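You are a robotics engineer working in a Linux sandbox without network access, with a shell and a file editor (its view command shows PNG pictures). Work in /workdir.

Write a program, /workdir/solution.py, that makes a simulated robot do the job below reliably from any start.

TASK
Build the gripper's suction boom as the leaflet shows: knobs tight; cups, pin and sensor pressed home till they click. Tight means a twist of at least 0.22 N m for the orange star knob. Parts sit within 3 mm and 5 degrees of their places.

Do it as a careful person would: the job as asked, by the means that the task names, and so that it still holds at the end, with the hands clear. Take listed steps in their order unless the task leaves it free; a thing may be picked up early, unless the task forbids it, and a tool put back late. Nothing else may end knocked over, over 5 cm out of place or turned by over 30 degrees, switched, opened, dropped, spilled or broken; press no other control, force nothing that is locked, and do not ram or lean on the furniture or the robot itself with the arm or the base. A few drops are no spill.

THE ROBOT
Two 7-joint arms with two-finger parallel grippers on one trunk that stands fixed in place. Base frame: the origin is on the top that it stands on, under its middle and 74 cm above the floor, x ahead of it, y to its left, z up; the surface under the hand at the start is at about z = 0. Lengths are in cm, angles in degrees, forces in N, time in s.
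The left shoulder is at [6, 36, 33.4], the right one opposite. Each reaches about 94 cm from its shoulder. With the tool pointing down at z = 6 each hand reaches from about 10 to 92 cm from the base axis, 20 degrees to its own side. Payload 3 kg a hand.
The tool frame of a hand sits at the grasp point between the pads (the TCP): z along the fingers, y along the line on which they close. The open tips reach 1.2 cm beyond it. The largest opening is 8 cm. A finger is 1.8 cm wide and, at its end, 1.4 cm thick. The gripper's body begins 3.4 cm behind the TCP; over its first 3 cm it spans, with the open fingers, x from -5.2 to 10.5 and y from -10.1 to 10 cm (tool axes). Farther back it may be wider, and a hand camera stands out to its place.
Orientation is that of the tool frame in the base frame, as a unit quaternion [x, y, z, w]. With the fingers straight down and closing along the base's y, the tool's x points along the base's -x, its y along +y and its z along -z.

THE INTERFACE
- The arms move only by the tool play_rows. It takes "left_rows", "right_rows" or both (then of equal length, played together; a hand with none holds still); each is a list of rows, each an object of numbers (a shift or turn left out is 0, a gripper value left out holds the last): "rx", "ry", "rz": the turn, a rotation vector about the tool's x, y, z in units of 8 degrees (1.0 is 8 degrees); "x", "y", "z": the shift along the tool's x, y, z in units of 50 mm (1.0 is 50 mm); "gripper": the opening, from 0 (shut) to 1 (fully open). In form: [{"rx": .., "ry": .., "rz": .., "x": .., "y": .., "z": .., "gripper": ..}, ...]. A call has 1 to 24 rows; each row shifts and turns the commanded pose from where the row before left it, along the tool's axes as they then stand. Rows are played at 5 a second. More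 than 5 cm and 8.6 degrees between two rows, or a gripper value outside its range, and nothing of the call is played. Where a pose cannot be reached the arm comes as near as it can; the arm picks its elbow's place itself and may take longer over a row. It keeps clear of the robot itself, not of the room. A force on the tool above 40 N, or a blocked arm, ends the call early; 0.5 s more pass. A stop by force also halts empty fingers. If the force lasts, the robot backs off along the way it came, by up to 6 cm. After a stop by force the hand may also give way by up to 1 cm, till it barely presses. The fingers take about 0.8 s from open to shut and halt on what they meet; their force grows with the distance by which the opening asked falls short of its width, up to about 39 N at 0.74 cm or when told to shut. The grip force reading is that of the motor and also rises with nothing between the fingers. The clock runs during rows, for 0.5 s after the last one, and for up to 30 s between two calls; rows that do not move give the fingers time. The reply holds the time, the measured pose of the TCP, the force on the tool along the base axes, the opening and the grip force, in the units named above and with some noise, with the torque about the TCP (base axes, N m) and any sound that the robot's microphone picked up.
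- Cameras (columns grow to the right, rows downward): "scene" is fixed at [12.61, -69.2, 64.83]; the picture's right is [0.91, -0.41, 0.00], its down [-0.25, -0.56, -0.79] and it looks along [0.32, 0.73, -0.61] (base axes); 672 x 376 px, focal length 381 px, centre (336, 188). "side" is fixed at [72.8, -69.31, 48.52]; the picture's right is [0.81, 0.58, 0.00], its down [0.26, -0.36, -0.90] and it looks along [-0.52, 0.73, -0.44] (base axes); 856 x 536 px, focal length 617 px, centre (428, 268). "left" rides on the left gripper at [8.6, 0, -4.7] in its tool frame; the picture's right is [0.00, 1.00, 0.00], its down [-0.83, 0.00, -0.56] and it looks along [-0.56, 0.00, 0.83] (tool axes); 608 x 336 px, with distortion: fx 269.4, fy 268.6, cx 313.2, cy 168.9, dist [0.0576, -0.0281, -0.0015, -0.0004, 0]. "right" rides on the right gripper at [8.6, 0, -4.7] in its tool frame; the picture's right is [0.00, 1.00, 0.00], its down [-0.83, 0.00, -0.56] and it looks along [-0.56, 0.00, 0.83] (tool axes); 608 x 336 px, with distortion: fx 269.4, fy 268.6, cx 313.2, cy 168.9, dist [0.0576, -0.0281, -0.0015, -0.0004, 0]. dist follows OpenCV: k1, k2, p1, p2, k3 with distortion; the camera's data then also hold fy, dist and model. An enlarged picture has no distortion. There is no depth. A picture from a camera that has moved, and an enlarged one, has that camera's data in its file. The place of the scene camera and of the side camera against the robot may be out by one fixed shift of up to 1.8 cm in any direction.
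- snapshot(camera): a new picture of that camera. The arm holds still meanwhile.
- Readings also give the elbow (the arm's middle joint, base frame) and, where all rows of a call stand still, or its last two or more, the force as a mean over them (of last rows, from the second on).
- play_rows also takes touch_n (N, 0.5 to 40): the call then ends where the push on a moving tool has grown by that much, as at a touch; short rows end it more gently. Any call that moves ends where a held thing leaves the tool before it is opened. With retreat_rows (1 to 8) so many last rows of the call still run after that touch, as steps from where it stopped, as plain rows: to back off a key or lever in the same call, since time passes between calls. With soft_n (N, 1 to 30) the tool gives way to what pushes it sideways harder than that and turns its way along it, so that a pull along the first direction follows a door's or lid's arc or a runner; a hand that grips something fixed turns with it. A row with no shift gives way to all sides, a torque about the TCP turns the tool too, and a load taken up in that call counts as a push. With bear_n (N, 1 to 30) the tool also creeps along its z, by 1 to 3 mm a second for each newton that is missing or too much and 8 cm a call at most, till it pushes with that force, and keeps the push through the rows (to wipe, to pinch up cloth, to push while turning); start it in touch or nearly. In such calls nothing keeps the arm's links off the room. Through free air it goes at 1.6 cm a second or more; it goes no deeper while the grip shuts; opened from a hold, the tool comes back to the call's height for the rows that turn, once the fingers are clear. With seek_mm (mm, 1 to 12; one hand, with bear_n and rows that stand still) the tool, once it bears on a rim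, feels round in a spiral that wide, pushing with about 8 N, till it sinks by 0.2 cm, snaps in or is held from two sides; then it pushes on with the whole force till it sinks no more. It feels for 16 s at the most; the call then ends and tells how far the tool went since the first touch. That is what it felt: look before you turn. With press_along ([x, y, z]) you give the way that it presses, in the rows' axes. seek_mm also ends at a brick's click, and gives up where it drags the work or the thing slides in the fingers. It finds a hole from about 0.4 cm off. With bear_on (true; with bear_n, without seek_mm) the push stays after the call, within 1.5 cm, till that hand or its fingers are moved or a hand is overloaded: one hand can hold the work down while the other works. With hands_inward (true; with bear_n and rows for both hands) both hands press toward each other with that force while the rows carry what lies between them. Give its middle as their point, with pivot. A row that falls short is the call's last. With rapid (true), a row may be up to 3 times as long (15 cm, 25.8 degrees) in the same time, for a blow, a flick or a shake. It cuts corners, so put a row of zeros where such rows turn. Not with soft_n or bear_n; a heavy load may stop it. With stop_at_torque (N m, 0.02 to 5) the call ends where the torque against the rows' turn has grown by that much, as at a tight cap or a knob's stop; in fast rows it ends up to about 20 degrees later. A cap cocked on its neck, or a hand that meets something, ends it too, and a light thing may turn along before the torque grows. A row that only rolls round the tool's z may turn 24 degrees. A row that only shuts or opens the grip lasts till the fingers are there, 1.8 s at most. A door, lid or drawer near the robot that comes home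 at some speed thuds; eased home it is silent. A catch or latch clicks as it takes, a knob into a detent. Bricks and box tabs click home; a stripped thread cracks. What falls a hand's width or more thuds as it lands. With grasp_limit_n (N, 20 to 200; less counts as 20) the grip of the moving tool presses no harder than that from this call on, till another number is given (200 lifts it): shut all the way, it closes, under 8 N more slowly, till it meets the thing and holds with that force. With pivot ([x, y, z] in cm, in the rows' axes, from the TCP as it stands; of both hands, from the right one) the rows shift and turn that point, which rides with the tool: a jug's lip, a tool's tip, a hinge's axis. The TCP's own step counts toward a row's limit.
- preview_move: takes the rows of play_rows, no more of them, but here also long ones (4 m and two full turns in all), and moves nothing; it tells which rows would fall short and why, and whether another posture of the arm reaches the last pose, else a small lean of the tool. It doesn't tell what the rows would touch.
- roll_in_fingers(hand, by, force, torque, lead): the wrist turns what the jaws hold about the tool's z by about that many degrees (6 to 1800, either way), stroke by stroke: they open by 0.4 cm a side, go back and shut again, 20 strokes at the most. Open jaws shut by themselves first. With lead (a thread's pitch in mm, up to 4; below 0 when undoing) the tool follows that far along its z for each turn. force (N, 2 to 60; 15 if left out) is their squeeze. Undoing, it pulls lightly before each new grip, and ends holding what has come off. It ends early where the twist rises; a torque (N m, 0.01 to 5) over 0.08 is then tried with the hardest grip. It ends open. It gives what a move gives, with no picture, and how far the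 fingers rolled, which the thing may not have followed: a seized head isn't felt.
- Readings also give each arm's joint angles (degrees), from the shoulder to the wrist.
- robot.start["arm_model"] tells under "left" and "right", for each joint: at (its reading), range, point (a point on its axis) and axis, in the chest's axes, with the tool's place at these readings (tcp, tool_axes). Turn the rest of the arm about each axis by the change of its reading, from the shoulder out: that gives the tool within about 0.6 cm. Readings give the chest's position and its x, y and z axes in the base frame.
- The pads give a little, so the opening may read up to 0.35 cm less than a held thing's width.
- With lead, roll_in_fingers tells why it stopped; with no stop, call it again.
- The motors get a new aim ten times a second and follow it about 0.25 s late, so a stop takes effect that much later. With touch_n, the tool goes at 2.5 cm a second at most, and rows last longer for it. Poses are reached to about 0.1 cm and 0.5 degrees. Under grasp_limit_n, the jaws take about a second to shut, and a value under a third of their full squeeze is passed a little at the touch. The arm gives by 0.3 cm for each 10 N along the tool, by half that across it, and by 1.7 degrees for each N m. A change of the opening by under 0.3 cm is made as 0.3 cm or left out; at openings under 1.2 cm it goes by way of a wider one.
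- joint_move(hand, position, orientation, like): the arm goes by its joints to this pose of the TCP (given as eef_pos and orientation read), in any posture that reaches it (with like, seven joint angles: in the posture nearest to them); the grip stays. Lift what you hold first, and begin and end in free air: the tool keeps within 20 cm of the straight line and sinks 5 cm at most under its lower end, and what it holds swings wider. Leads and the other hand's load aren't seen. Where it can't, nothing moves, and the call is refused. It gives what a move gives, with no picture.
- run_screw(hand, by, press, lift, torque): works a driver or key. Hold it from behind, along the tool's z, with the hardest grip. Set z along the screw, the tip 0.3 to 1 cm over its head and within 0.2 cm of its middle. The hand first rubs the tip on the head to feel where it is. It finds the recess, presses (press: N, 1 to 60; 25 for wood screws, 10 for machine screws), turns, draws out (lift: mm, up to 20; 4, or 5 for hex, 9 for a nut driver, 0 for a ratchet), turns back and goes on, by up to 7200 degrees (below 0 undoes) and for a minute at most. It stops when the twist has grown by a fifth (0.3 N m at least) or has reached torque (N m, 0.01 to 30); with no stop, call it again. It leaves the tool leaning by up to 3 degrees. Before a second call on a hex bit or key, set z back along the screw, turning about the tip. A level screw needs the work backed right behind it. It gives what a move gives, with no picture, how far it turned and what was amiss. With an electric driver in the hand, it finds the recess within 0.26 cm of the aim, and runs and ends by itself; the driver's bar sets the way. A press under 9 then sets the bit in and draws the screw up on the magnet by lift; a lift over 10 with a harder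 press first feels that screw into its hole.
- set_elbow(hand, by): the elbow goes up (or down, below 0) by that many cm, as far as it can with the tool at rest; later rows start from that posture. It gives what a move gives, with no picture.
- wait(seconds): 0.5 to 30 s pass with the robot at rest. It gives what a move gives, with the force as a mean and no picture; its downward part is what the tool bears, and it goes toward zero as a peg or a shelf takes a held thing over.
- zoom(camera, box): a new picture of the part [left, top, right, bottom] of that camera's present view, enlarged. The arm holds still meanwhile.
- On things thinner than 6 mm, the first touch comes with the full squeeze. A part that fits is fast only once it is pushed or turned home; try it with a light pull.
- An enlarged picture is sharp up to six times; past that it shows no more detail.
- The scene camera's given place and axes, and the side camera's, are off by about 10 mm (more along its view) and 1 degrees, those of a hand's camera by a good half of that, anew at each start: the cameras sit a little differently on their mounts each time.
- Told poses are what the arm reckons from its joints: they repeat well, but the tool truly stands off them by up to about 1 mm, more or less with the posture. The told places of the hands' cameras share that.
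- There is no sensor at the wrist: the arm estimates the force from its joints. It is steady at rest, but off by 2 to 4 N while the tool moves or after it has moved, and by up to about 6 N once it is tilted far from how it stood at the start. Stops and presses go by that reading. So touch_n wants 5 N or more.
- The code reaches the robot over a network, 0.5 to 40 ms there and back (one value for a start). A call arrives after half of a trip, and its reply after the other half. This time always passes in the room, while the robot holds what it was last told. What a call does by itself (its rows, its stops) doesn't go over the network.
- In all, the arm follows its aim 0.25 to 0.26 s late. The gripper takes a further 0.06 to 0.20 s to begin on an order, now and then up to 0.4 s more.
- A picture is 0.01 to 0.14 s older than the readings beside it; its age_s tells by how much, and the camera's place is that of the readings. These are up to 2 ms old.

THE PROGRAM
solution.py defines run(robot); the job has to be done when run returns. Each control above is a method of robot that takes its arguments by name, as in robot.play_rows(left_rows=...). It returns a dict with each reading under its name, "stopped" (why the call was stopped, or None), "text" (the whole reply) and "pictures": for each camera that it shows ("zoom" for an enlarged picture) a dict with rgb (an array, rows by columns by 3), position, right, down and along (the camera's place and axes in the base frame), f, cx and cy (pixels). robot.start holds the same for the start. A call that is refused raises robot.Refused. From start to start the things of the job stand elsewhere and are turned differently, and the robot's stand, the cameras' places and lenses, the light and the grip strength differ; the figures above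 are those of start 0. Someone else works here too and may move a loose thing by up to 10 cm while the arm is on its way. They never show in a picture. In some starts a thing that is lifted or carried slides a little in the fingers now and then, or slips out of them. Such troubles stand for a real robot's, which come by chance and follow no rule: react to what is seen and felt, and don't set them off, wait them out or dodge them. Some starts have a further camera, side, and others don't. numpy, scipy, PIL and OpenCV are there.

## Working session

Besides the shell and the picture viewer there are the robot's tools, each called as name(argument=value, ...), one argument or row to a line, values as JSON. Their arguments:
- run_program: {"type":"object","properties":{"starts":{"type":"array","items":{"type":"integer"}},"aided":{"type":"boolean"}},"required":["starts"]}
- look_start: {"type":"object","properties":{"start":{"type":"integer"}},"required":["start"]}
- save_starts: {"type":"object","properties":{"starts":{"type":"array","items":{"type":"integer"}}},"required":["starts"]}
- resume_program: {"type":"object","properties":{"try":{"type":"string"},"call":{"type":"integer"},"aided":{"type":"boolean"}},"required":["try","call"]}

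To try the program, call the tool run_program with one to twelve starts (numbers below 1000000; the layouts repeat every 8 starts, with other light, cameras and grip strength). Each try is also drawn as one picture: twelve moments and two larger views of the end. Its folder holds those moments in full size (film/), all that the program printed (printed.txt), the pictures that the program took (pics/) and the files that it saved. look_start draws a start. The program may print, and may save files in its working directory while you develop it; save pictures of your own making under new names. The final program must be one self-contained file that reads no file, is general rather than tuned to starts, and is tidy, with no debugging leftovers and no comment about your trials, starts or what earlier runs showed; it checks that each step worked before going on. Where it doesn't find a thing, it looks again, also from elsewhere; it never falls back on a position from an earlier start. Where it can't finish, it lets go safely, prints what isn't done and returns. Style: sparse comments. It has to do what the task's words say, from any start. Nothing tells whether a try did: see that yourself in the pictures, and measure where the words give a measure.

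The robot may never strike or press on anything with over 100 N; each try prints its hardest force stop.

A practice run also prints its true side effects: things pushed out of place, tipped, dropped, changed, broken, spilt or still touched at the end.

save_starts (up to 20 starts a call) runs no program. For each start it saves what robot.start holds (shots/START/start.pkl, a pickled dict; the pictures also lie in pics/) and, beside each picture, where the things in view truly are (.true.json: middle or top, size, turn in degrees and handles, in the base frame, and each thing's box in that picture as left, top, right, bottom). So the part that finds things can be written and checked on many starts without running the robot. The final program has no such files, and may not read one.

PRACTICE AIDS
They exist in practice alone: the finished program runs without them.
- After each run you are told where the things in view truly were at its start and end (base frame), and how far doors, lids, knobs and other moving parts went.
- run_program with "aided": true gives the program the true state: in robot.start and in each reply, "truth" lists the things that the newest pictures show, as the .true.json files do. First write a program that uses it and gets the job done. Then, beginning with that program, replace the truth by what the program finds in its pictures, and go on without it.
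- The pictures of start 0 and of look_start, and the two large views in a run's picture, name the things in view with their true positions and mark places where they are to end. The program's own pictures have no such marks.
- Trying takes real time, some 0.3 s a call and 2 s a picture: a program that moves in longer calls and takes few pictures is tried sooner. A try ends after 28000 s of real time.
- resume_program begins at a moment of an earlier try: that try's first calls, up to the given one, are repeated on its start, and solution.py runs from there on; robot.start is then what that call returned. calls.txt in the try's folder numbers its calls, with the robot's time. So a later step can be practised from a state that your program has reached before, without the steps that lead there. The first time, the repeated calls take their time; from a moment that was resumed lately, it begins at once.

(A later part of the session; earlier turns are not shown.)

```bash
cd /workdir && wc -l dev/p*.py dev/dbg.py dev/x4.py && cat dev/build.sh && cat dev/p1_geom.py
```

```text
  269 dev/p1_geom.py
  269 dev/p2_vision.py
  168 dev/p3_motion.py
  169 dev/p4_world.py
  269 dev/p5_plan.py
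  494 dev/p6_job.py
   72 dev/dbg.py
   33 dev/x4.py
 1743 total
cd /workdir; cat dev/p1_geom.py dev/p2_vision.py dev/p3_motion.py dev/p4_world.py dev/p5_plan.py dev/p6_job.py dev/dbg.py $1 > solution.py; python -m py_compile solution.py
"""Builds the suction boom: arms and block on the studs, then knobs, springs, cups, sensor and pin.

Lengths are in cm and angles in degrees. Poses are 4 x 4 matrices in the base frame.
"""
import heapq
import math
from collections import Counter, namedtuple
from functools import cached_property, lru_cache
from itertools import islice, product

import cv2
import numpy as np
from scipy.optimize import least_squares
from scipy.spatial import ConvexHull
from scipy.spatial.transform import Rotation


class Trouble(Exception):
    """A step did not work out."""


# ---------------------------------------------------------------- poses

def frame(x=0.0, y=0.0, z=0.0, yaw=0.0, pitch=0.0):
    a, b = math.radians(yaw), math.radians(pitch)
    ca, sa, cb, sb = math.cos(a), math.sin(a), math.cos(b), math.sin(b)
    return np.array([[ca * cb, -sa, ca * sb, x], [sa * cb, ca, sa * sb, y], [-sb, 0, cb, z], [0, 0, 0, 1.0]])


def pose_of(position, axes):
    pose = np.eye(4)
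    pose[:3, :3], pose[:3, 3] = axes, position
    return pose


def twist(delta):
    """The pose of a shift and a rotation vector."""
    return pose_of(delta[:3], Rotation.from_rotvec(delta[3:], degrees=True).as_matrix())


def inverse(pose):
    return pose_of(-pose[:3, :3].T @ pose[:3, 3], pose[:3, :3].T)


def carried(pose, points):
    return np.asarray(points, float) @ pose[:3, :3].T + pose[:3, 3]


def shifted(pose, x=0.0, y=0.0, z=0.0):
    return frame(x, y, z) @ pose


def turn_between(a, b):
    return Rotation.from_matrix(a[:3, :3].T @ b[:3, :3]).as_rotvec(degrees=True)


def gap(a, b):
    return float(np.linalg.norm(a[:3, 3] - b[:3, 3]))


def lean(pose):
    """Angle between the pose's z axis and the vertical line."""
    return math.degrees(math.acos(min(1.0, abs(pose[2, 2]))))


def wrap(angle):
    return (angle + 180) % 360 - 180


DOWN = frame(pitch=180)


# ---------------------------------------------------------------- shapes

# An upright prism with half sides hu and hv, grown by a radius that runs from r0 to r1.
Piece = namedtuple('Piece', 'u v z0 z1 hu hv r0 r1 lobes colour')


def box(u0, u1, v0, v1, z0, z1, colour=None):
    return Piece((u0 + u1) / 2, (v0 + v1) / 2, z0, z1, (u1 - u0) / 2, (v1 - v0) / 2, 0, 0, 0, colour)


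def rod(r0, r1, z0, z1, colour=None, u=0, v=0, lobes=0):
    return Piece(u, v, z0, z1, 0, 0, r0, r1, lobes, colour)


def hole(radius, z, u=0, v=0):
    return rod(radius, radius, z, z, None, u, v)


def saddle(u0, u1, colour):
    return (box(u0, u1, -1.8, 1.8, 1.8, 3.0, colour), box(-2.8, -2.1, -1.8, 1.8, 0, 1.8, colour),
            box(2.1, 2.8, -1.8, 1.8, 0, 1.8, colour), hole(0.52, 3.0))


PITCH = 2.75
HOLES = [k * PITCH for k in range(-8, 9) if k % 4 != 2]
STUDS = [6 * PITCH, 2 * PITCH, -2 * PITCH, -6 * PITCH]
SHAPES = {
    'boom': (box(-2, 2, -23.5, 23.5, 3, 7, 'grey'), box(-2, 2, 23.5, 24.3, 3, 7, 'orange'),
             box(-3.4, 3.4, -24.5, -23.5, 1.6, 8.4, 'black'),
             *(box(-3, 3, v - 1.6, v + 1.6, 0, 5.3, 'blue') for v in (-21, 21)),
             *(box(-5, 5, v - 1.3, v + 1.3, 0, 0.8, 'blue') for v in (-21, 21)),
             *(rod(0.4, 0.4, 7, 9, v=v) for v in STUDS), *(hole(0.35, 7, v=v) for v in HOLES)),
    'leaflet': (box(0, 0.4, -21, 21, 0, 30, 'grey'),),
    'rack': (box(-5, 5, -1.6, 1.6, 0, 1.6, 'grey'), box(-1.1, 1.1, -3.8, 3.8, 0, 0.4, 'grey')),
    'strip': (box(-1.5, 1.5, -5, 5, 0, 0.8),),
    'arm': (*saddle(-2.8, 6.55, 'black'), rod(0.6, 0.6, 3, 6.25, u=5), rod(0.38, 0.28, 6.25, 7.25, 'yellow', u=5),
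            box(6.55, 7.33, -0.45, 0.45, 2.0, 2.8)),
    'block': (*saddle(-6.4, 6.4, 'red'), hole(0.6, 3.0, u=-5), hole(0.75, 3.0, u=5),
              box(-3.45, -2.35, -1.15, 1.15, 3.0, 3.0, 'grey'), box(2.35, 3.45, -1.4, 1.4, 3.0, 3.0, 'grey')),
    'knob': (rod(0.89, 0.89, 0.06, 1.18, 'orange'), rod(1.56, 1.56, 1.18, 2.35, 'orange', lobes=0.14)),
    'spring': (rod(1.0, 1.0, 0.04, 3.26, 'yellow'), hole(0.65, 3.26)),
    'cup': (rod(1.11, 1.11, 0.05, 1.5), rod(1.1, 2.08, 1.5, 2.1, 'blue'), rod(2.08, 2.08, 2.1, 2.31, 'blue'),
            rod(2.08, 1.42, 2.31, 2.75, 'blue'), rod(1.42, 1.42, 2.75, 2.94, 'blue'), rod(1.42, 2.5, 2.94, 4.06, 'blue')),
    'pin': (rod(0.5, 0.5, 0, 1.1), rod(1.0, 1.0, 1.1, 1.58), rod(0.7, 0.7, 1.58, 8.8), rod(0.7, 0.3, 8.8, 10.1)),
    'sensor': (rod(0.63, 0.63, 0, 1.1), rod(1.08, 1.08, 1.1, 1.64), rod(0.9, 0.9, 1.64, 7.03, 'grey'),
               rod(0.85, 0.85, 7.03, 8.0, 'orange')),
    'base': (rod(10, 9, 0, 6), rod(8, 8, 6, 20), rod(8, 13, 20, 26), rod(13, 13, 26, 42)),
    'pole': (rod(6, 6, 0, 70),),
    'fence': (box(-40, 45, 0, 0.1, 0, 90),),
}


FINGER = (box(-0.9, 0.9, 0, 1.4, -1.0, 1.2), box(-1.0, 1.0, 0.8, 2.1, -1.9, -1.0), box(-1.05, 1.05, 1.0, 2.6, -3.4, -1.9))
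BODY = (box(-1.6, 1.6, -10.2, 10.2, -5, -3.4), box(-2.1, 2.1, -10.4, 10.4, -7.5, -5),
        box(-3.2, 3.2, -10.4, 10.4, -10.5, -7.5), box(-5.9, -3.6, -1.6, 1.6, -9, -4.5),
        box(7, 11.2, -2.2, 2.2, -8.6, -4.5), box(9, 10.7, -2.2, 2.2, -4.5, -3.5),
        box(2, 7.3, -1, 1, -10, -6.5), rod(5.5, 5.5, -26, -10.5))


def radius_at(piece, z, u, v):
    share = np.clip((z - piece.z0) / max(piece.z1 - piece.z0, 1e-6), 0, 1)
    radius = piece.r0 + (piece.r1 - piece.r0) * share
    return radius + piece.lobes * np.cos(6 * np.arctan2(v, u)) if piece.lobes else radius


def outside(a, b):
    return np.hypot(np.maximum(a, 0), np.maximum(b, 0)) + np.minimum(np.maximum(a, b), 0)


def piece_distance(piece, points):
    u, v, z = points[..., 0] - piece.u, points[..., 1] - piece.v, points[..., 2]
    flat = outside(np.abs(u) - piece.hu, np.abs(v) - piece.hv) - radius_at(piece, z, u, v)
    return outside(flat, np.maximum(piece.z0 - z, z - piece.z1))


def rim(piece, z, spacing):
    """Points round the piece at height z, and the outline's direction at each."""
    if piece.hu:
        corners = np.array([[1, 1], [-1, 1], [-1, -1], [1, -1], [1, 1]]) * (piece.hu, piece.hv)
        flat, along = [], []
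        for a, b in zip(corners, corners[1:]):
            count = math.ceil(np.linalg.norm(b - a) / spacing)
            flat.append(a + np.outer(np.arange(count) + 0.5, b - a) / count)
            along.append(np.tile(b - a, (count, 1)))
        flat, along = np.vstack(flat), np.vstack(along)
    else:
        angles = np.linspace(0, 2 * np.pi, max(8, math.ceil(7 * max(piece.r0, piece.r1) / spacing)), endpoint=False)
        flat = np.c_[np.cos(angles), np.sin(angles)]
        flat = flat * np.reshape(radius_at(piece, z, *flat.T), (-1, 1))
        along = np.roll(flat, -1, 0) - np.roll(flat, 1, 0)
    level = np.zeros(len(flat))
    return np.c_[flat + (piece.u, piece.v), level + z], np.c_[along, level]


@lru_cache(None)
def skin(piece, spacing):
    """Points all over the piece's surface."""
    reach = max(piece.r0, piece.r1)
    us, vs, zs = (np.linspace(-half, half, math.ceil(2 * half / spacing) + 1)
                  for half in (piece.hu + reach, piece.hv + reach, (piece.z1 - piece.z0) / 2))
    face = np.stack(np.meshgrid(us + piece.u, vs + piece.v, (piece.z0, piece.z1)), -1).reshape(-1, 3)
    walls = [rim(piece, z + (piece.z0 + piece.z1) / 2, spacing)[0] for z in zs]
    return np.vstack([face[piece_distance(piece, face) < 1e-6], *walls])


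@lru_cache(None)
def surface(pieces, spacing):
    return np.vstack([skin(piece, spacing) for piece in pieces])


@lru_cache(None)
def bounds(pieces):
    points = surface(pieces, 1.0)
    return points.min(0) - 0.1, points.max(0) + 0.1


def solid_distance(pieces, points):
    return np.min([piece_distance(piece, points) for piece in pieces if piece.z1 > piece.z0], 0)


class Thing:
    def __init__(self, kind, pose, pieces=None):
        self.kind, self.pose = kind, pose
        self.pieces = pieces or SHAPES[kind]

    def at(self, pose):
        return Thing(self.kind, pose, self.pieces)

    def points(self, spacing=0.6):
        return carried(self.pose, surface(self.pieces, spacing))

    def middle(self):
        return carried(self.pose, surface(self.pieces, 0.6).mean(0))


def fingers(tool, opening):
    return [Thing('finger', tool @ frame(yaw=yaw) @ frame(0, opening / 2), FINGER) for yaw in (0, 180)]


def distance(things, points, cap=3.0):
    """Signed distance from each point to the nearest of the things, up to cap."""
    flat = points.reshape(-1, 3)
    result = np.full(len(flat), cap)
    for thing in things:
        low, high = bounds(thing.pieces)
        local = carried(inverse(thing.pose), flat)
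        near = np.flatnonzero(((local > low - cap) & (local < high + cap)).all(1))
        if len(near):
            result[near] = np.minimum(result[near], solid_distance(thing.pieces, local[near]))
    return result.reshape(points.shape[:-1])


def extent(things):
    return max(np.ptp(bounds(thing.pieces), axis=0).max() for thing in things)


FAR = 2.5


@lru_cache(None)
def field(pieces):
    """A grid of distances round the pieces: its corner, step and values, and the corners of the pieces' hull."""
    low, high = bounds(pieces)
    step = float(np.prod(high - low + 2 * FAR) / 1.5e6) ** (1 / 3)
    axes = [np.arange(a - FAR, b + FAR + step, step, dtype=np.float32) for a, b in zip(low, high)]
    values = np.minimum(solid_distance(pieces, np.stack(np.meshgrid(*axes, indexing='ij'), -1)), FAR)
    points = surface(pieces, 1.5)
    return low - FAR, step, values, points[ConvexHull(points).vertices]


class Obstacles:
    """Points on the things that a hand and its load have to keep clear of."""

    def __init__(self, things):
        self.things = things
        cloud = np.vstack([thing.points(0.5 if extent([thing]) < 25 or thing.kind == 'boom' else 1.2) for thing in things])
        self.cloud = np.ascontiguousarray(cloud[np.argsort(cloud[:, 1])].T, np.float32)

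    def spare(self, pieces, poses, table=True):
        """The least distance between the pieces at any of the poses and the things or the table."""
        corner, step, values, hull = field(pieces)
        poses = np.asarray(poses, np.float32)
        hull = (hull @ poses[:, :3, :3].transpose(0, 2, 1) + poses[:, None, :3, 3]).reshape(-1, 3)
        low, high = hull.min(0) - FAR, hull.max(0) + FAR
        near = self.cloud[:, slice(*np.searchsorted(self.cloud[1], (low[1], high[1])))]
        near = near[:, (near[0] > low[0]) & (near[0] < high[0]) & (near[2] > low[2]) & (near[2] < high[2])]
        local = poses[:, :3, :3].transpose(0, 2, 1) @ (near - poses[:, :3, 3:])
        cells = ((local - np.float32(corner[:, None])) / np.float32(step) + 0.5).astype(np.int32)
        cells = np.ravel_multi_index(cells.transpose(1, 0, 2), values.shape, mode='clip')
        return float(values.take(cells).min(initial=min(FAR, low[2] + FAR) if table else FAR))

    def room(self, poses, opening):
        """The least distance that the hand has to spare at these poses, less a margin."""
        poses = np.asarray(poses)
        tips = np.vstack([poses @ finger.pose for finger in fingers(np.eye(4), opening)])
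        least = self.spare(FINGER, tips) - 0.15
        return least if least < 0 else min(least, self.spare(BODY, poses) - 0.45)
```

```bash
cd /workdir && cat dev/p2_vision.py
```

```text
# ---------------------------------------------------------------- pictures

HUES = {'red': (-3, 11), 'orange': (22, 12), 'yellow': (56, 22), 'blue': (222, 26)}
RAY_STEPS = np.r_[np.geomspace(0.006, 0.3, 28), np.linspace(0.32, 0.9, 30)]


def ramp(value, low, high):
    return np.clip((value - low) / (high - low), 0, 1)


class Picture:
    """An undistorted picture of a hand camera with its colour and edge maps."""

    def __init__(self, data, hand, tool, opening):
        self.rgb, self.f = data['rgb'], data['f']
        self.centre = np.array([data['cx'], data['cy']], float)
        self.size = np.array(self.rgb.shape[1::-1])
        self.hand, self.tool = hand, tool
        self.fingers = fingers(tool, opening)
        self.maps = {}

    @property
    def camera(self):
        return self.tool @ self.hand.mount

    def project(self, points, camera=None):
        local = carried(inverse(self.camera if camera is None else camera), points)
        return local[..., :2] / np.maximum(local[..., 2:], 0.1) * self.f + self.centre

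    def on_level(self, pixels, z):
        eye = self.camera
        rays = np.c_[(np.atleast_2d(pixels) - self.centre) / self.f, np.ones(len(np.atleast_2d(pixels)))] @ eye[:3, :3].T
        return eye[:3, 3] + rays * (z - eye[2, 3]) / np.minimum(rays[:, 2:], -0.05)

    def shows(self, points, things):
        """Which of the points lie in the picture with none of the things in front."""
        pixels = self.project(points)
        seen = ((pixels > 3) & (pixels < self.size - 4)).all(1)
        rays = points[seen, None] + (self.camera[:3, 3] - points[seen, None]) * RAY_STEPS[:, None]
        seen[seen] = distance([*self.fingers, *things], rays, 0.0).min(1, initial=0) > -0.02
        return seen

    def colour(self, name, blur=0):
        """How surely each pixel has that colour, from 0 to 1."""
        if (name, blur) in self.maps:
            return self.maps[name, blur]
        if blur:
            value = cv2.GaussianBlur(self.colour(name), (0, 0), blur)
        else:
            rgb = cv2.GaussianBlur(self.rgb.astype(np.float32), (0, 0), 0.9)
            hue, saturation, bright = cv2.split(cv2.cvtColor(rgb, cv2.COLOR_RGB2HSV))
            red, green, blue = cv2.split(np.log(rgb + 12))
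            greenness = green - (red + blue) / 2
            if name in HUES:
                middle, half = HUES[name]
                value = ramp(np.abs(wrap(hue - middle)), half + 4, half - 4) * ramp(bright, 20, 40)
                value *= ramp(saturation, 0.5, 0.62) if name == 'blue' else ramp(saturation, 0.28, 0.45)
            else:
                value = ramp(greenness, 0.17, 0.09) * ramp(saturation * bright, 85, 55) * ramp(red - blue, 0.6, 0.4)
                value *= ramp(bright, 150, 100) if name == 'black' else ramp(bright, 35, 70)
        self.maps[name, blur] = value
        return value

    def slopes(self, blur):
        """Colour gradients, scaled so that every clear edge peaks at about 1."""
        if ('slopes', blur) not in self.maps:
            smooth = cv2.GaussianBlur(np.sqrt(self.rgb.astype(np.float32) + 4), (0, 0), blur)
            gx, gy = (cv2.Sobel(smooth, -1, k, 1 - k, scale=(blur + 0.6) / 8) for k in (1, 0))
            peak = cv2.dilate(np.sqrt((gx ** 2 + gy ** 2).sum(2)), np.ones((2 * blur + 7, 2 * blur + 7)))
            gain = 1 / np.sqrt(cv2.blur(peak, (3, 3)) ** 2 + 0.5 ** 2)[..., None]
            self.maps['slopes', blur] = gx * gain, gy * gain
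        return self.maps['slopes', blur]

    def silhouette(self, things, grow):
        mask = np.zeros(self.rgb.shape[:2], np.uint8)
        for thing in things:
            for piece in thing.pieces:
                points = carried(thing.pose, skin(piece, 1.0))
                points = points[carried(inverse(self.camera), points)[:, 2] > 1]
                if len(points):
                    cv2.fillConvexPoly(mask, cv2.convexHull(self.project(points).round().astype(np.int32)), 1)
        return cv2.dilate(mask, np.ones((2 * grow + 1, 2 * grow + 1), np.uint8)) > 0


def sample(image, pixels):
    return cv2.remap(image, pixels.astype(np.float32), None, cv2.INTER_LINEAR, borderMode=cv2.BORDER_REPLICATE)


def edges_of(thing, eye, spacing):
    """Points and directions of the thing's edges and of its outline as seen from eye."""
    eye = carried(inverse(thing.pose), eye)
    points, directions = [], []
    for piece in thing.pieces:
        for z in {piece.z0, piece.z1}:
            ring, along = rim(piece, z, spacing)
            for other in thing.pieces:
                if piece.hu and other.hu and other.colour == piece.colour and other is not piece:
                    apart = piece_distance(other, ring) > 0.01
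                    ring, along = ring[apart], along[apart]
            points.append(ring)
            directions.append(along)
        height = piece.z1 - piece.z0
        if height and not piece.lobes:
            if piece.hu:
                feet = tops = [(a * piece.hu, b * piece.hv) for a in (-1, 1) for b in (-1, 1)]
            else:
                u, v = eye[0] - piece.u, eye[1] - piece.v
                cosine = (piece.r0 + (piece.r1 - piece.r0) * (eye[2] - piece.z0) / height) / (math.hypot(u, v) + 1e-6)
                angles = [math.atan2(v, u) + s * math.acos(cosine) for s in (-1, 1)] if abs(cosine) < 1 else []
                feet, tops = ([(r * math.cos(a), r * math.sin(a)) for a in angles] for r in (piece.r0, piece.r1))
            count = math.ceil(height / spacing)
            for foot, top in zip(feet, tops):
                foot, top = np.r_[foot, piece.z0], np.r_[top, piece.z1]
                points.append(foot + (piece.u, piece.v, 0) + np.outer(np.arange(count) + 0.5, top - foot) / count)
                directions.append(np.tile(top - foot, (count, 1)))
    directions = np.vstack(directions) @ thing.pose[:3, :3].T
    return carried(thing.pose, np.vstack(points)), directions / np.linalg.norm(directions, axis=1, keepdims=True)


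@lru_cache(None)
def paint(pieces, spacing):
    """For each colour, points just under the surface of the pieces that have it."""
    result = {}
    for piece in pieces:
        if piece.colour and piece.z1 > piece.z0:
            inset = min(0.15, (piece.z1 - piece.z0) / 3)
            core = piece._replace(z0=piece.z0 + inset, z1=piece.z1 - inset, **{
                name: getattr(piece, name) - inset for name in ('hu', 'hv', 'r0', 'r1') if getattr(piece, name)})
            points = skin(core, spacing)
            for mark in pieces:
                if mark.z1 == mark.z0:
                    points = points[piece_distance(mark._replace(z0=-9, z1=99), points) > 0.05]
            result.setdefault(piece.colour, []).append(points)
    return {colour: np.vstack(points) for colour, points in result.items()}


class Template:
    """The edges and colours that a picture should show of some things."""

    def __init__(self, picture, things, others):
        self.picture = picture
        everything = [*things, *others]
        spacing = round(0.08 * math.sqrt(extent(things)), 2)
        points, directions = map(np.vstack, zip(*(edges_of(t, picture.camera[:3, 3], spacing) for t in things)))
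        seen = picture.shows(points, everything)
        self.edges, self.directions = points[seen], directions[seen]
        self.colours, self.count, self.grain = [], 0, 2.5 * spacing
        for thing in things:
            for colour, points in paint(thing.pieces, self.grain).items():
                points = carried(thing.pose, points)
                rest = tuple(piece for piece in thing.pieces if piece.colour != colour and piece.z1 > piece.z0)
                cover = [t for t in everything if t is not thing] + ([Thing('', thing.pose, rest)] if rest else [])
                points = points[picture.shows(points, cover)]
                if len(points):
                    self.colours.append((colour, points))
                    self.count += len(points)
        self.length = len(self.edges) * spacing
        self.scale = picture.f / np.linalg.norm(things[0].middle() - picture.camera[:3, 3])

    def match(self, motions, blur):
        """For each motion of the things, the shares of edge and of colour that the picture bears out."""
        picture = self.picture
        poses = (inverse(picture.camera) @ motions).astype(np.float32)

        def pixels(points):
            local = points.astype(np.float32) @ poses[:, :3, :3].transpose(0, 2, 1) + poses[:, None, :3, 3]
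            return local[..., :2] / np.maximum(local[..., 2:], 0.1) * np.float32(picture.f) + np.float32(picture.centre)

        at = pixels(self.edges)
        along = pixels(self.edges + 0.1 * self.directions) - at
        along /= np.linalg.norm(along, axis=2, keepdims=True) + 1e-6
        gx, gy = (sample(slope, at) for slope in picture.slopes(blur))
        across = np.linalg.norm(gx * along[..., 1:] - gy * along[..., :1], axis=2)
        strength = np.maximum(across - np.linalg.norm(gx * along[..., :1] + gy * along[..., 1:], axis=2), 0)
        edge = (strength ** 1.5).mean(1)
        if not self.count:
            return edge, edge * 0 + 1
        return edge, sum(sample(picture.colour(c, blur), pixels(p)).sum(1) for c, p in self.colours) / self.count


Fit = namedtuple('Fit', 'motion edge colour length')


def fit(things, pictures, others, spread, pivot=None, rounds=10, tries=250):
    """Finds the rigid motion of the things, within spread about the pivot, that matches the pictures best."""
    pivot = frame(*things[0].middle()) if pivot is None else pivot
    spread = np.array(spread, float)
    free = np.flatnonzero(spread)
    lever = spread * np.repeat([1, math.radians(extent(things) / 3)], 3)
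    rng = np.random.default_rng(0)

    def motions(draws):
        deltas = np.zeros((len(draws), 6))
        deltas[:, free] = draws * spread[free]
        result = np.tile(np.eye(4), (len(draws), 1, 1))
        result[:, :3, :3] = Rotation.from_rotvec(deltas[:, 3:], degrees=True).as_matrix()
        result[:, :3, 3] = deltas[:, :3]
        return pivot @ result @ inverse(pivot)

    mean, cover = np.zeros(len(free)), np.eye(len(free))
    for step in range(rounds):
        if step in (0, rounds // 2):
            start = motions(mean[None])[0]
            moved = [thing.at(start @ thing.pose) for thing in things]
            templates = [Template(picture, moved, others) for picture in pictures]
            templates = [t for t in templates if len(t.edges) > 8]
            if not templates:
                return Fit(start, 0.0, 0.0, 0.0)
            weights = np.array([t.length for t in templates]) / sum(t.length for t in templates)
        draws = rng.multivariate_normal(mean, cover, tries * (2 if step == 0 else 1))
        draws[0] = mean
        trial = motions(draws) @ inverse(start)
        wander = (np.sqrt(np.diag(cover)) * lever[free]).max() * min(1.0, 2.5 - 2.5 * (step + 1) / rounds)
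        score = -0.004 * (draws ** 2).sum(1)
        for template, weight in zip(templates, weights):
            blur = min((1, 2, 4, 8), key=lambda b: abs(b - 0.35 * wander * template.scale))
            edge, colour = template.match(trial, blur)
            score += weight * (edge + (0.6 if step < rounds // 2 else 0.2) * colour)
        best = draws[np.argsort(-score)[:tries // 10]]
        cover = 0.25 * cover + 0.9 * np.cov(best.T).reshape(cover.shape) + 0.3 * np.outer(*[best.mean(0) - mean] * 2)
        mean = best.mean(0)
    motion = motions(mean[None])
    edge, colour = weights @ np.array([t.match(motion @ inverse(start), 1) for t in templates])[..., 0]
    return Fit(motion[0], float(edge), float(colour), sum(t.length for t in templates))


GRID = 0.4
AREA = (4, 70, -66, 74)


def sightings(thing, colour, pictures, known, yaws, least):
    """Poses on the table where the pictures, less the known things, have a patch of the thing's colour and form."""
    points = carried(thing.pose, paint(thing.pieces, GRID / 2)[colour])
    xs, ys = np.arange(*AREA[:2], GRID), np.arange(*AREA[2:], GRID)
    cells = np.stack(np.meshgrid(xs, ys, np.percentile(points[:, 2], 75), indexing='ij'), -1)[:, :, 0]
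    total, count = np.zeros((2, len(xs), len(ys)), np.float32)
    for picture in pictures:
        pixels = picture.project(cells)
        valid = sample(1 - picture.silhouette([*picture.fingers, *known], 1).astype(np.float32), pixels)
        valid *= ((pixels > 0) & (pixels < picture.size - 1)).all(2)
        total += valid * sample(picture.colour(colour), pixels)
        count += valid
    share = total / np.maximum(count, 0.5)
    half = math.ceil(np.abs(points[:, :2]).max() * 1.2 / GRID) + 5
    scores = []
    for yaw in yaws:
        body = np.zeros((2 * half + 1, 2 * half + 1), np.float32)
        body[tuple(np.round(carried(frame(yaw=yaw), points)[:, :2] / GRID).astype(int).T + half)] = 1
        halo = cv2.dilate(body, np.ones((7, 7))) - cv2.dilate(body, np.ones((3, 3)))
        scores.append(cv2.filter2D(share, -1, body / body.sum() - 0.8 * halo / halo.sum(), borderType=cv2.BORDER_CONSTANT))
    best = np.max(scores, 0)
    peaks = np.argwhere((best >= cv2.dilate(best, np.ones((7, 7)))) & (best > least))
    peaks = sorted(peaks, key=lambda peak: -best[tuple(peak)])
    turn = np.argmax(scores, 0)
    return [(float(best[i, j]), frame(xs[i], ys[j], 0, yaws[turn[i, j]]) @ thing.pose) for i, j in peaks]


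def dark_spots(picture, width):
    """Middles of the dark round spots that are about width pixels wide."""
    grey = cv2.GaussianBlur(picture.rgb.astype(np.float32).mean(2), (0, 0), 0.7)
    size = int(1.2 * width) * 2 + 1
    ground = cv2.morphologyEx(grey, cv2.MORPH_CLOSE, cv2.getStructuringElement(cv2.MORPH_ELLIPSE, (size, size)))
    _, _, stats, middles = cv2.connectedComponentsWithStats((grey < 0.55 * ground).astype(np.uint8))
    left, top, wide, high, area = stats.T
    good = (area > 0.3 * width ** 2) & (area < 1.6 * width ** 2) & (area > 0.66 * wide * high)
    good &= (left > 1) & (top > 1) & (left + wide < picture.size[0] - 1) & (top + high < picture.size[1] - 1)
    return middles[good]
```

```bash
cd /workdir && cat dev/p3_motion.py
```

```text
# ---------------------------------------------------------------- one arm

FULL_OPENING = 8.0
CAMERA_TILT = 34.0
WRIST, WRIST_OFFSET = 20.7, 8.8
SHOULDER_BULGE = (0, -4, 0)


def axes_of(data):
    u, _, v = np.linalg.svd(np.c_[data['right'], data['down'], data['along']])
    return u @ v


def between(a, b, step, swing=8.0):
    """Poses on the straight way from a to b, without a."""
    turn = turn_between(a, b)
    count = max(1, math.ceil(gap(a, b) / step - 1e-6), math.ceil(np.linalg.norm(turn) / swing - 1e-6))
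    return [pose_of(a[:3, 3] + share * (b[:3, 3] - a[:3, 3]), (a @ twist(np.r_[0, 0, 0, share * turn]))[:3, :3])
            for share in np.arange(1, count + 1) / count]


def through(poses, step, swing=8.0):
    return [pose for a, b in zip(poses, poses[1:]) for pose in between(a, b, step, swing)]


class Hand:
    def __init__(self, robot, side):
        self.robot, self.side = robot, side
        self.outward = 1 if side == 'left' else -1
        self.reply = robot.start
        shoulders = {name: np.add(robot.start['chest position'], robot.start['arm_model'][name]['point'][0])
                     for name in ('left', 'right')}
        self.shoulder = shoulders.pop(side).tolist()
        self.neighbour = (shoulders.popitem()[1] + SHOULDER_BULGE).tolist()
        self.lens = robot.start['pictures'][side]
        self.told_mount = inverse(self.pose) @ pose_of(self.lens['position'], axes_of(self.lens))
        self.mount = self.told_mount
        self.aim = self.pose
        self.load = self.origin = None
        self.sounds = []

    def reading(self, name):
        return self.reply[f'{self.side}_{name}']

    @property
    def pose(self):
        return pose_of(self.reading('eef_pos'), Rotation.from_quat(self.reading('orientation')).as_matrix())

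    @property
    def opening(self):
        return self.reading('opening')

    def rows(self, poses):
        rows = []
        for a, b in zip([self.aim, *poses], poses):
            values = np.r_[carried(inverse(a), b[:3, 3]) / 5, turn_between(a, b) / 8]
            rows.append(dict(zip(('x', 'y', 'z', 'rx', 'ry', 'rz'), values.tolist())))
        return rows

    def play(self, poses, opening=None, rest=1, **options):
        """Plays the poses as rows and tells whether they ran to their end."""
        poses = [*poses, *[poses[-1]] * rest]
        for first in range(0, len(poses), 24):
            part = poses[first:first + 24]
            rows = self.rows(part)
            if opening is not None and first == 0:
                rows[0]['gripper'] = min(1.0, opening / FULL_OPENING)
            self.reply = self.robot.play_rows(**{self.side + '_rows': rows}, **options)
            self.sounds += self.reply.get('heard', '').replace(',', ' ').split()
            pose = self.pose
            if self.reply['stopped'] or 'out of reach' in self.reply['text']:
                self.aim = pose
                return False
            self.aim = part[-1]
        return True

    def go(self, poses, step=3.0, **options):
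        """Moves through free air, and corrects the reckoning of the commanded pose by the measured one."""
        if not self.play(through([self.aim, *poses], step), **options):
            raise Trouble(f"the {self.side} hand was stopped: {self.reply['stopped'] or 'out of reach'}")
        error = np.r_[carried(inverse(self.aim), self.pose[:3, 3]), turn_between(self.aim, self.pose)]
        self.aim = self.aim @ twist(0.3 * error)

    def feel(self, pose, step, force=6.0):
        """Moves toward the pose and tells whether the hand met something."""
        return not self.play(between(self.aim, pose, step), rest=0, touch_n=force)

    def grip(self, opening, **options):
        self.play([self.aim], opening, rest=2, **options)

    def raise_elbow(self):
        """Brings the elbow back over the arm when it has swung out sideways."""
        ahead = (carried(self.pose, (0, 0, -WRIST)) - self.shoulder)[:2]
        x, y, _ = np.subtract(self.reading('elbow'), self.shoulder)
        if abs(x * ahead[1] - y * ahead[0]) > 10 * np.linalg.norm(ahead):
            self.reply = self.robot.set_elbow(hand=self.side, by=25)

    def reaches(self, poses):
        picks = np.unique(np.linspace(0, len(poses) - 1, 24).round().astype(int))
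        try:
            reply = self.robot.preview_move(**{self.side + '_rows': self.rows([poses[k] for k in picks])})
        except self.robot.Refused:
            return False
        return 'fall short' not in reply['text']

    def bearing(self, pose):
        """The pose's heading from the shoulder, and the tool's roll against that heading."""
        (xx, yx, _, x), (xy, yy, _, y) = pose[:2].tolist()
        heading = math.degrees(math.atan2(y - self.shoulder[1], x - self.shoulder[0]))
        middle = -45 * self.outward
        return heading, middle + wrap(math.degrees(math.atan2(-xy - yx, yy - xx)) - heading - middle)

    def polar(self, pose):
        """Radius, heading and height about the shoulder, and the tool's roll and lean against that heading."""
        heading, roll = self.bearing(pose)
        up = frame(yaw=-heading)[:3, :3] @ -pose[:3, 2]
        swing = np.array([-up[1], up[0]]) * math.degrees(math.acos(np.clip(up[2], -1, 1))) / (math.hypot(*up[:2]) + 1e-12)
        return np.array([math.dist(pose[:2, 3], self.shoulder[:2]), heading, pose[2, 3], roll, *swing])

    def from_polar(self, radius, heading, z, roll=0.0, swing_x=0.0, swing_y=0.0):
        return frame(*self.shoulder[:2], z, heading) @ twist([radius, 0, 0, swing_x, swing_y, 0]) @ frame(yaw=roll) @ DOWN

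    def arc(self, a, b):
        """Poses from a to b that keep off the shoulder and inside the range of the last joint."""
        start, end = self.polar(a), self.polar(b)
        change = np.abs(end - start)
        count = math.ceil(max(gap(a, b) / 5, (change[1] + change[3] + change[4:].sum()) / 15, 1))
        return [self.from_polar(*(start + (end - start) * k / count)) for k in range(1, count)] + [b]

    def strain(self, pose):
        """How awkward the pose is for the arm; infinite where it is out of the question."""
        heading, roll = self.bearing(pose)
        cos, sin = math.cos(math.radians(heading)), math.sin(math.radians(heading))
        (dx, x), (dy, y), (dz, z) = pose[:3, 2:].tolist()
        outward = dx * cos + dy * sin
        offset = WRIST_OFFSET / (math.hypot(dz, outward) + 1e-9)
        wrist = (x - WRIST * dx + offset * dz * cos, y - WRIST * dy + offset * dz * sin, z - WRIST * dz - offset * outward)
        span = math.dist(wrist, self.shoulder)
        roll = abs(roll + 45 * self.outward)
        apart = math.dist(wrist, self.neighbour)
        if not 16.5 < span < 71 or roll > 160 or abs(heading) > 110 or apart < 18.5:
            return math.inf
        return (max(0, 23 - span) * 0.6 + max(0, span - 58) * 0.15 + max(0, roll - 115) * 0.06 + roll * 0.002
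                + max(0, -heading * self.outward - 70) * 0.1 + max(0, 23 - apart) * 0.8)

    def picture(self, things=None, border=1.0):
        """A picture of the things, enlarged, or of the whole view."""
        size = np.array(self.lens['rgb'].shape[1::-1], float)
        middle, half = size / 2, size / 2
        if things:
            local = carried(inverse(self.pose @ self.mount), np.vstack([thing.points(1.0) for thing in things]))
            depth = np.maximum(local[:, 2:], 3.0)
            pixels = local[:, :2] / depth * self.lens['f'] + (self.lens['cx'], self.lens['cy'])
            pad = border * self.lens['f'] / np.median(depth)
            low, high = np.clip([pixels.min(0) - pad, pixels.max(0) + pad], 0, size)
            half = size / 2 * np.clip(((high - low) / size).max(), 0.2, 1)
            middle = np.clip((low + high) / 2, half, size - half)
        reply = self.robot.zoom(camera=self.side, box=np.r_[middle - half, middle + half].round().astype(int).tolist())
        data = reply['pictures']['zoom']
        tool = pose_of(self.reading('eef_pos'), axes_of(data) @ self.told_mount[:3, :3].T)
        return Picture(data, self, tool, self.opening)

    def viewing(self, point, span, yaw, tilt=-CAMERA_TILT):
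        """The tool pose from which the camera looks at the point."""
        pose = frame(yaw=yaw, pitch=-tilt) @ DOWN
        return shifted(pose, *(np.asarray(point) - carried(pose @ self.mount, (0, 0, span))))
```

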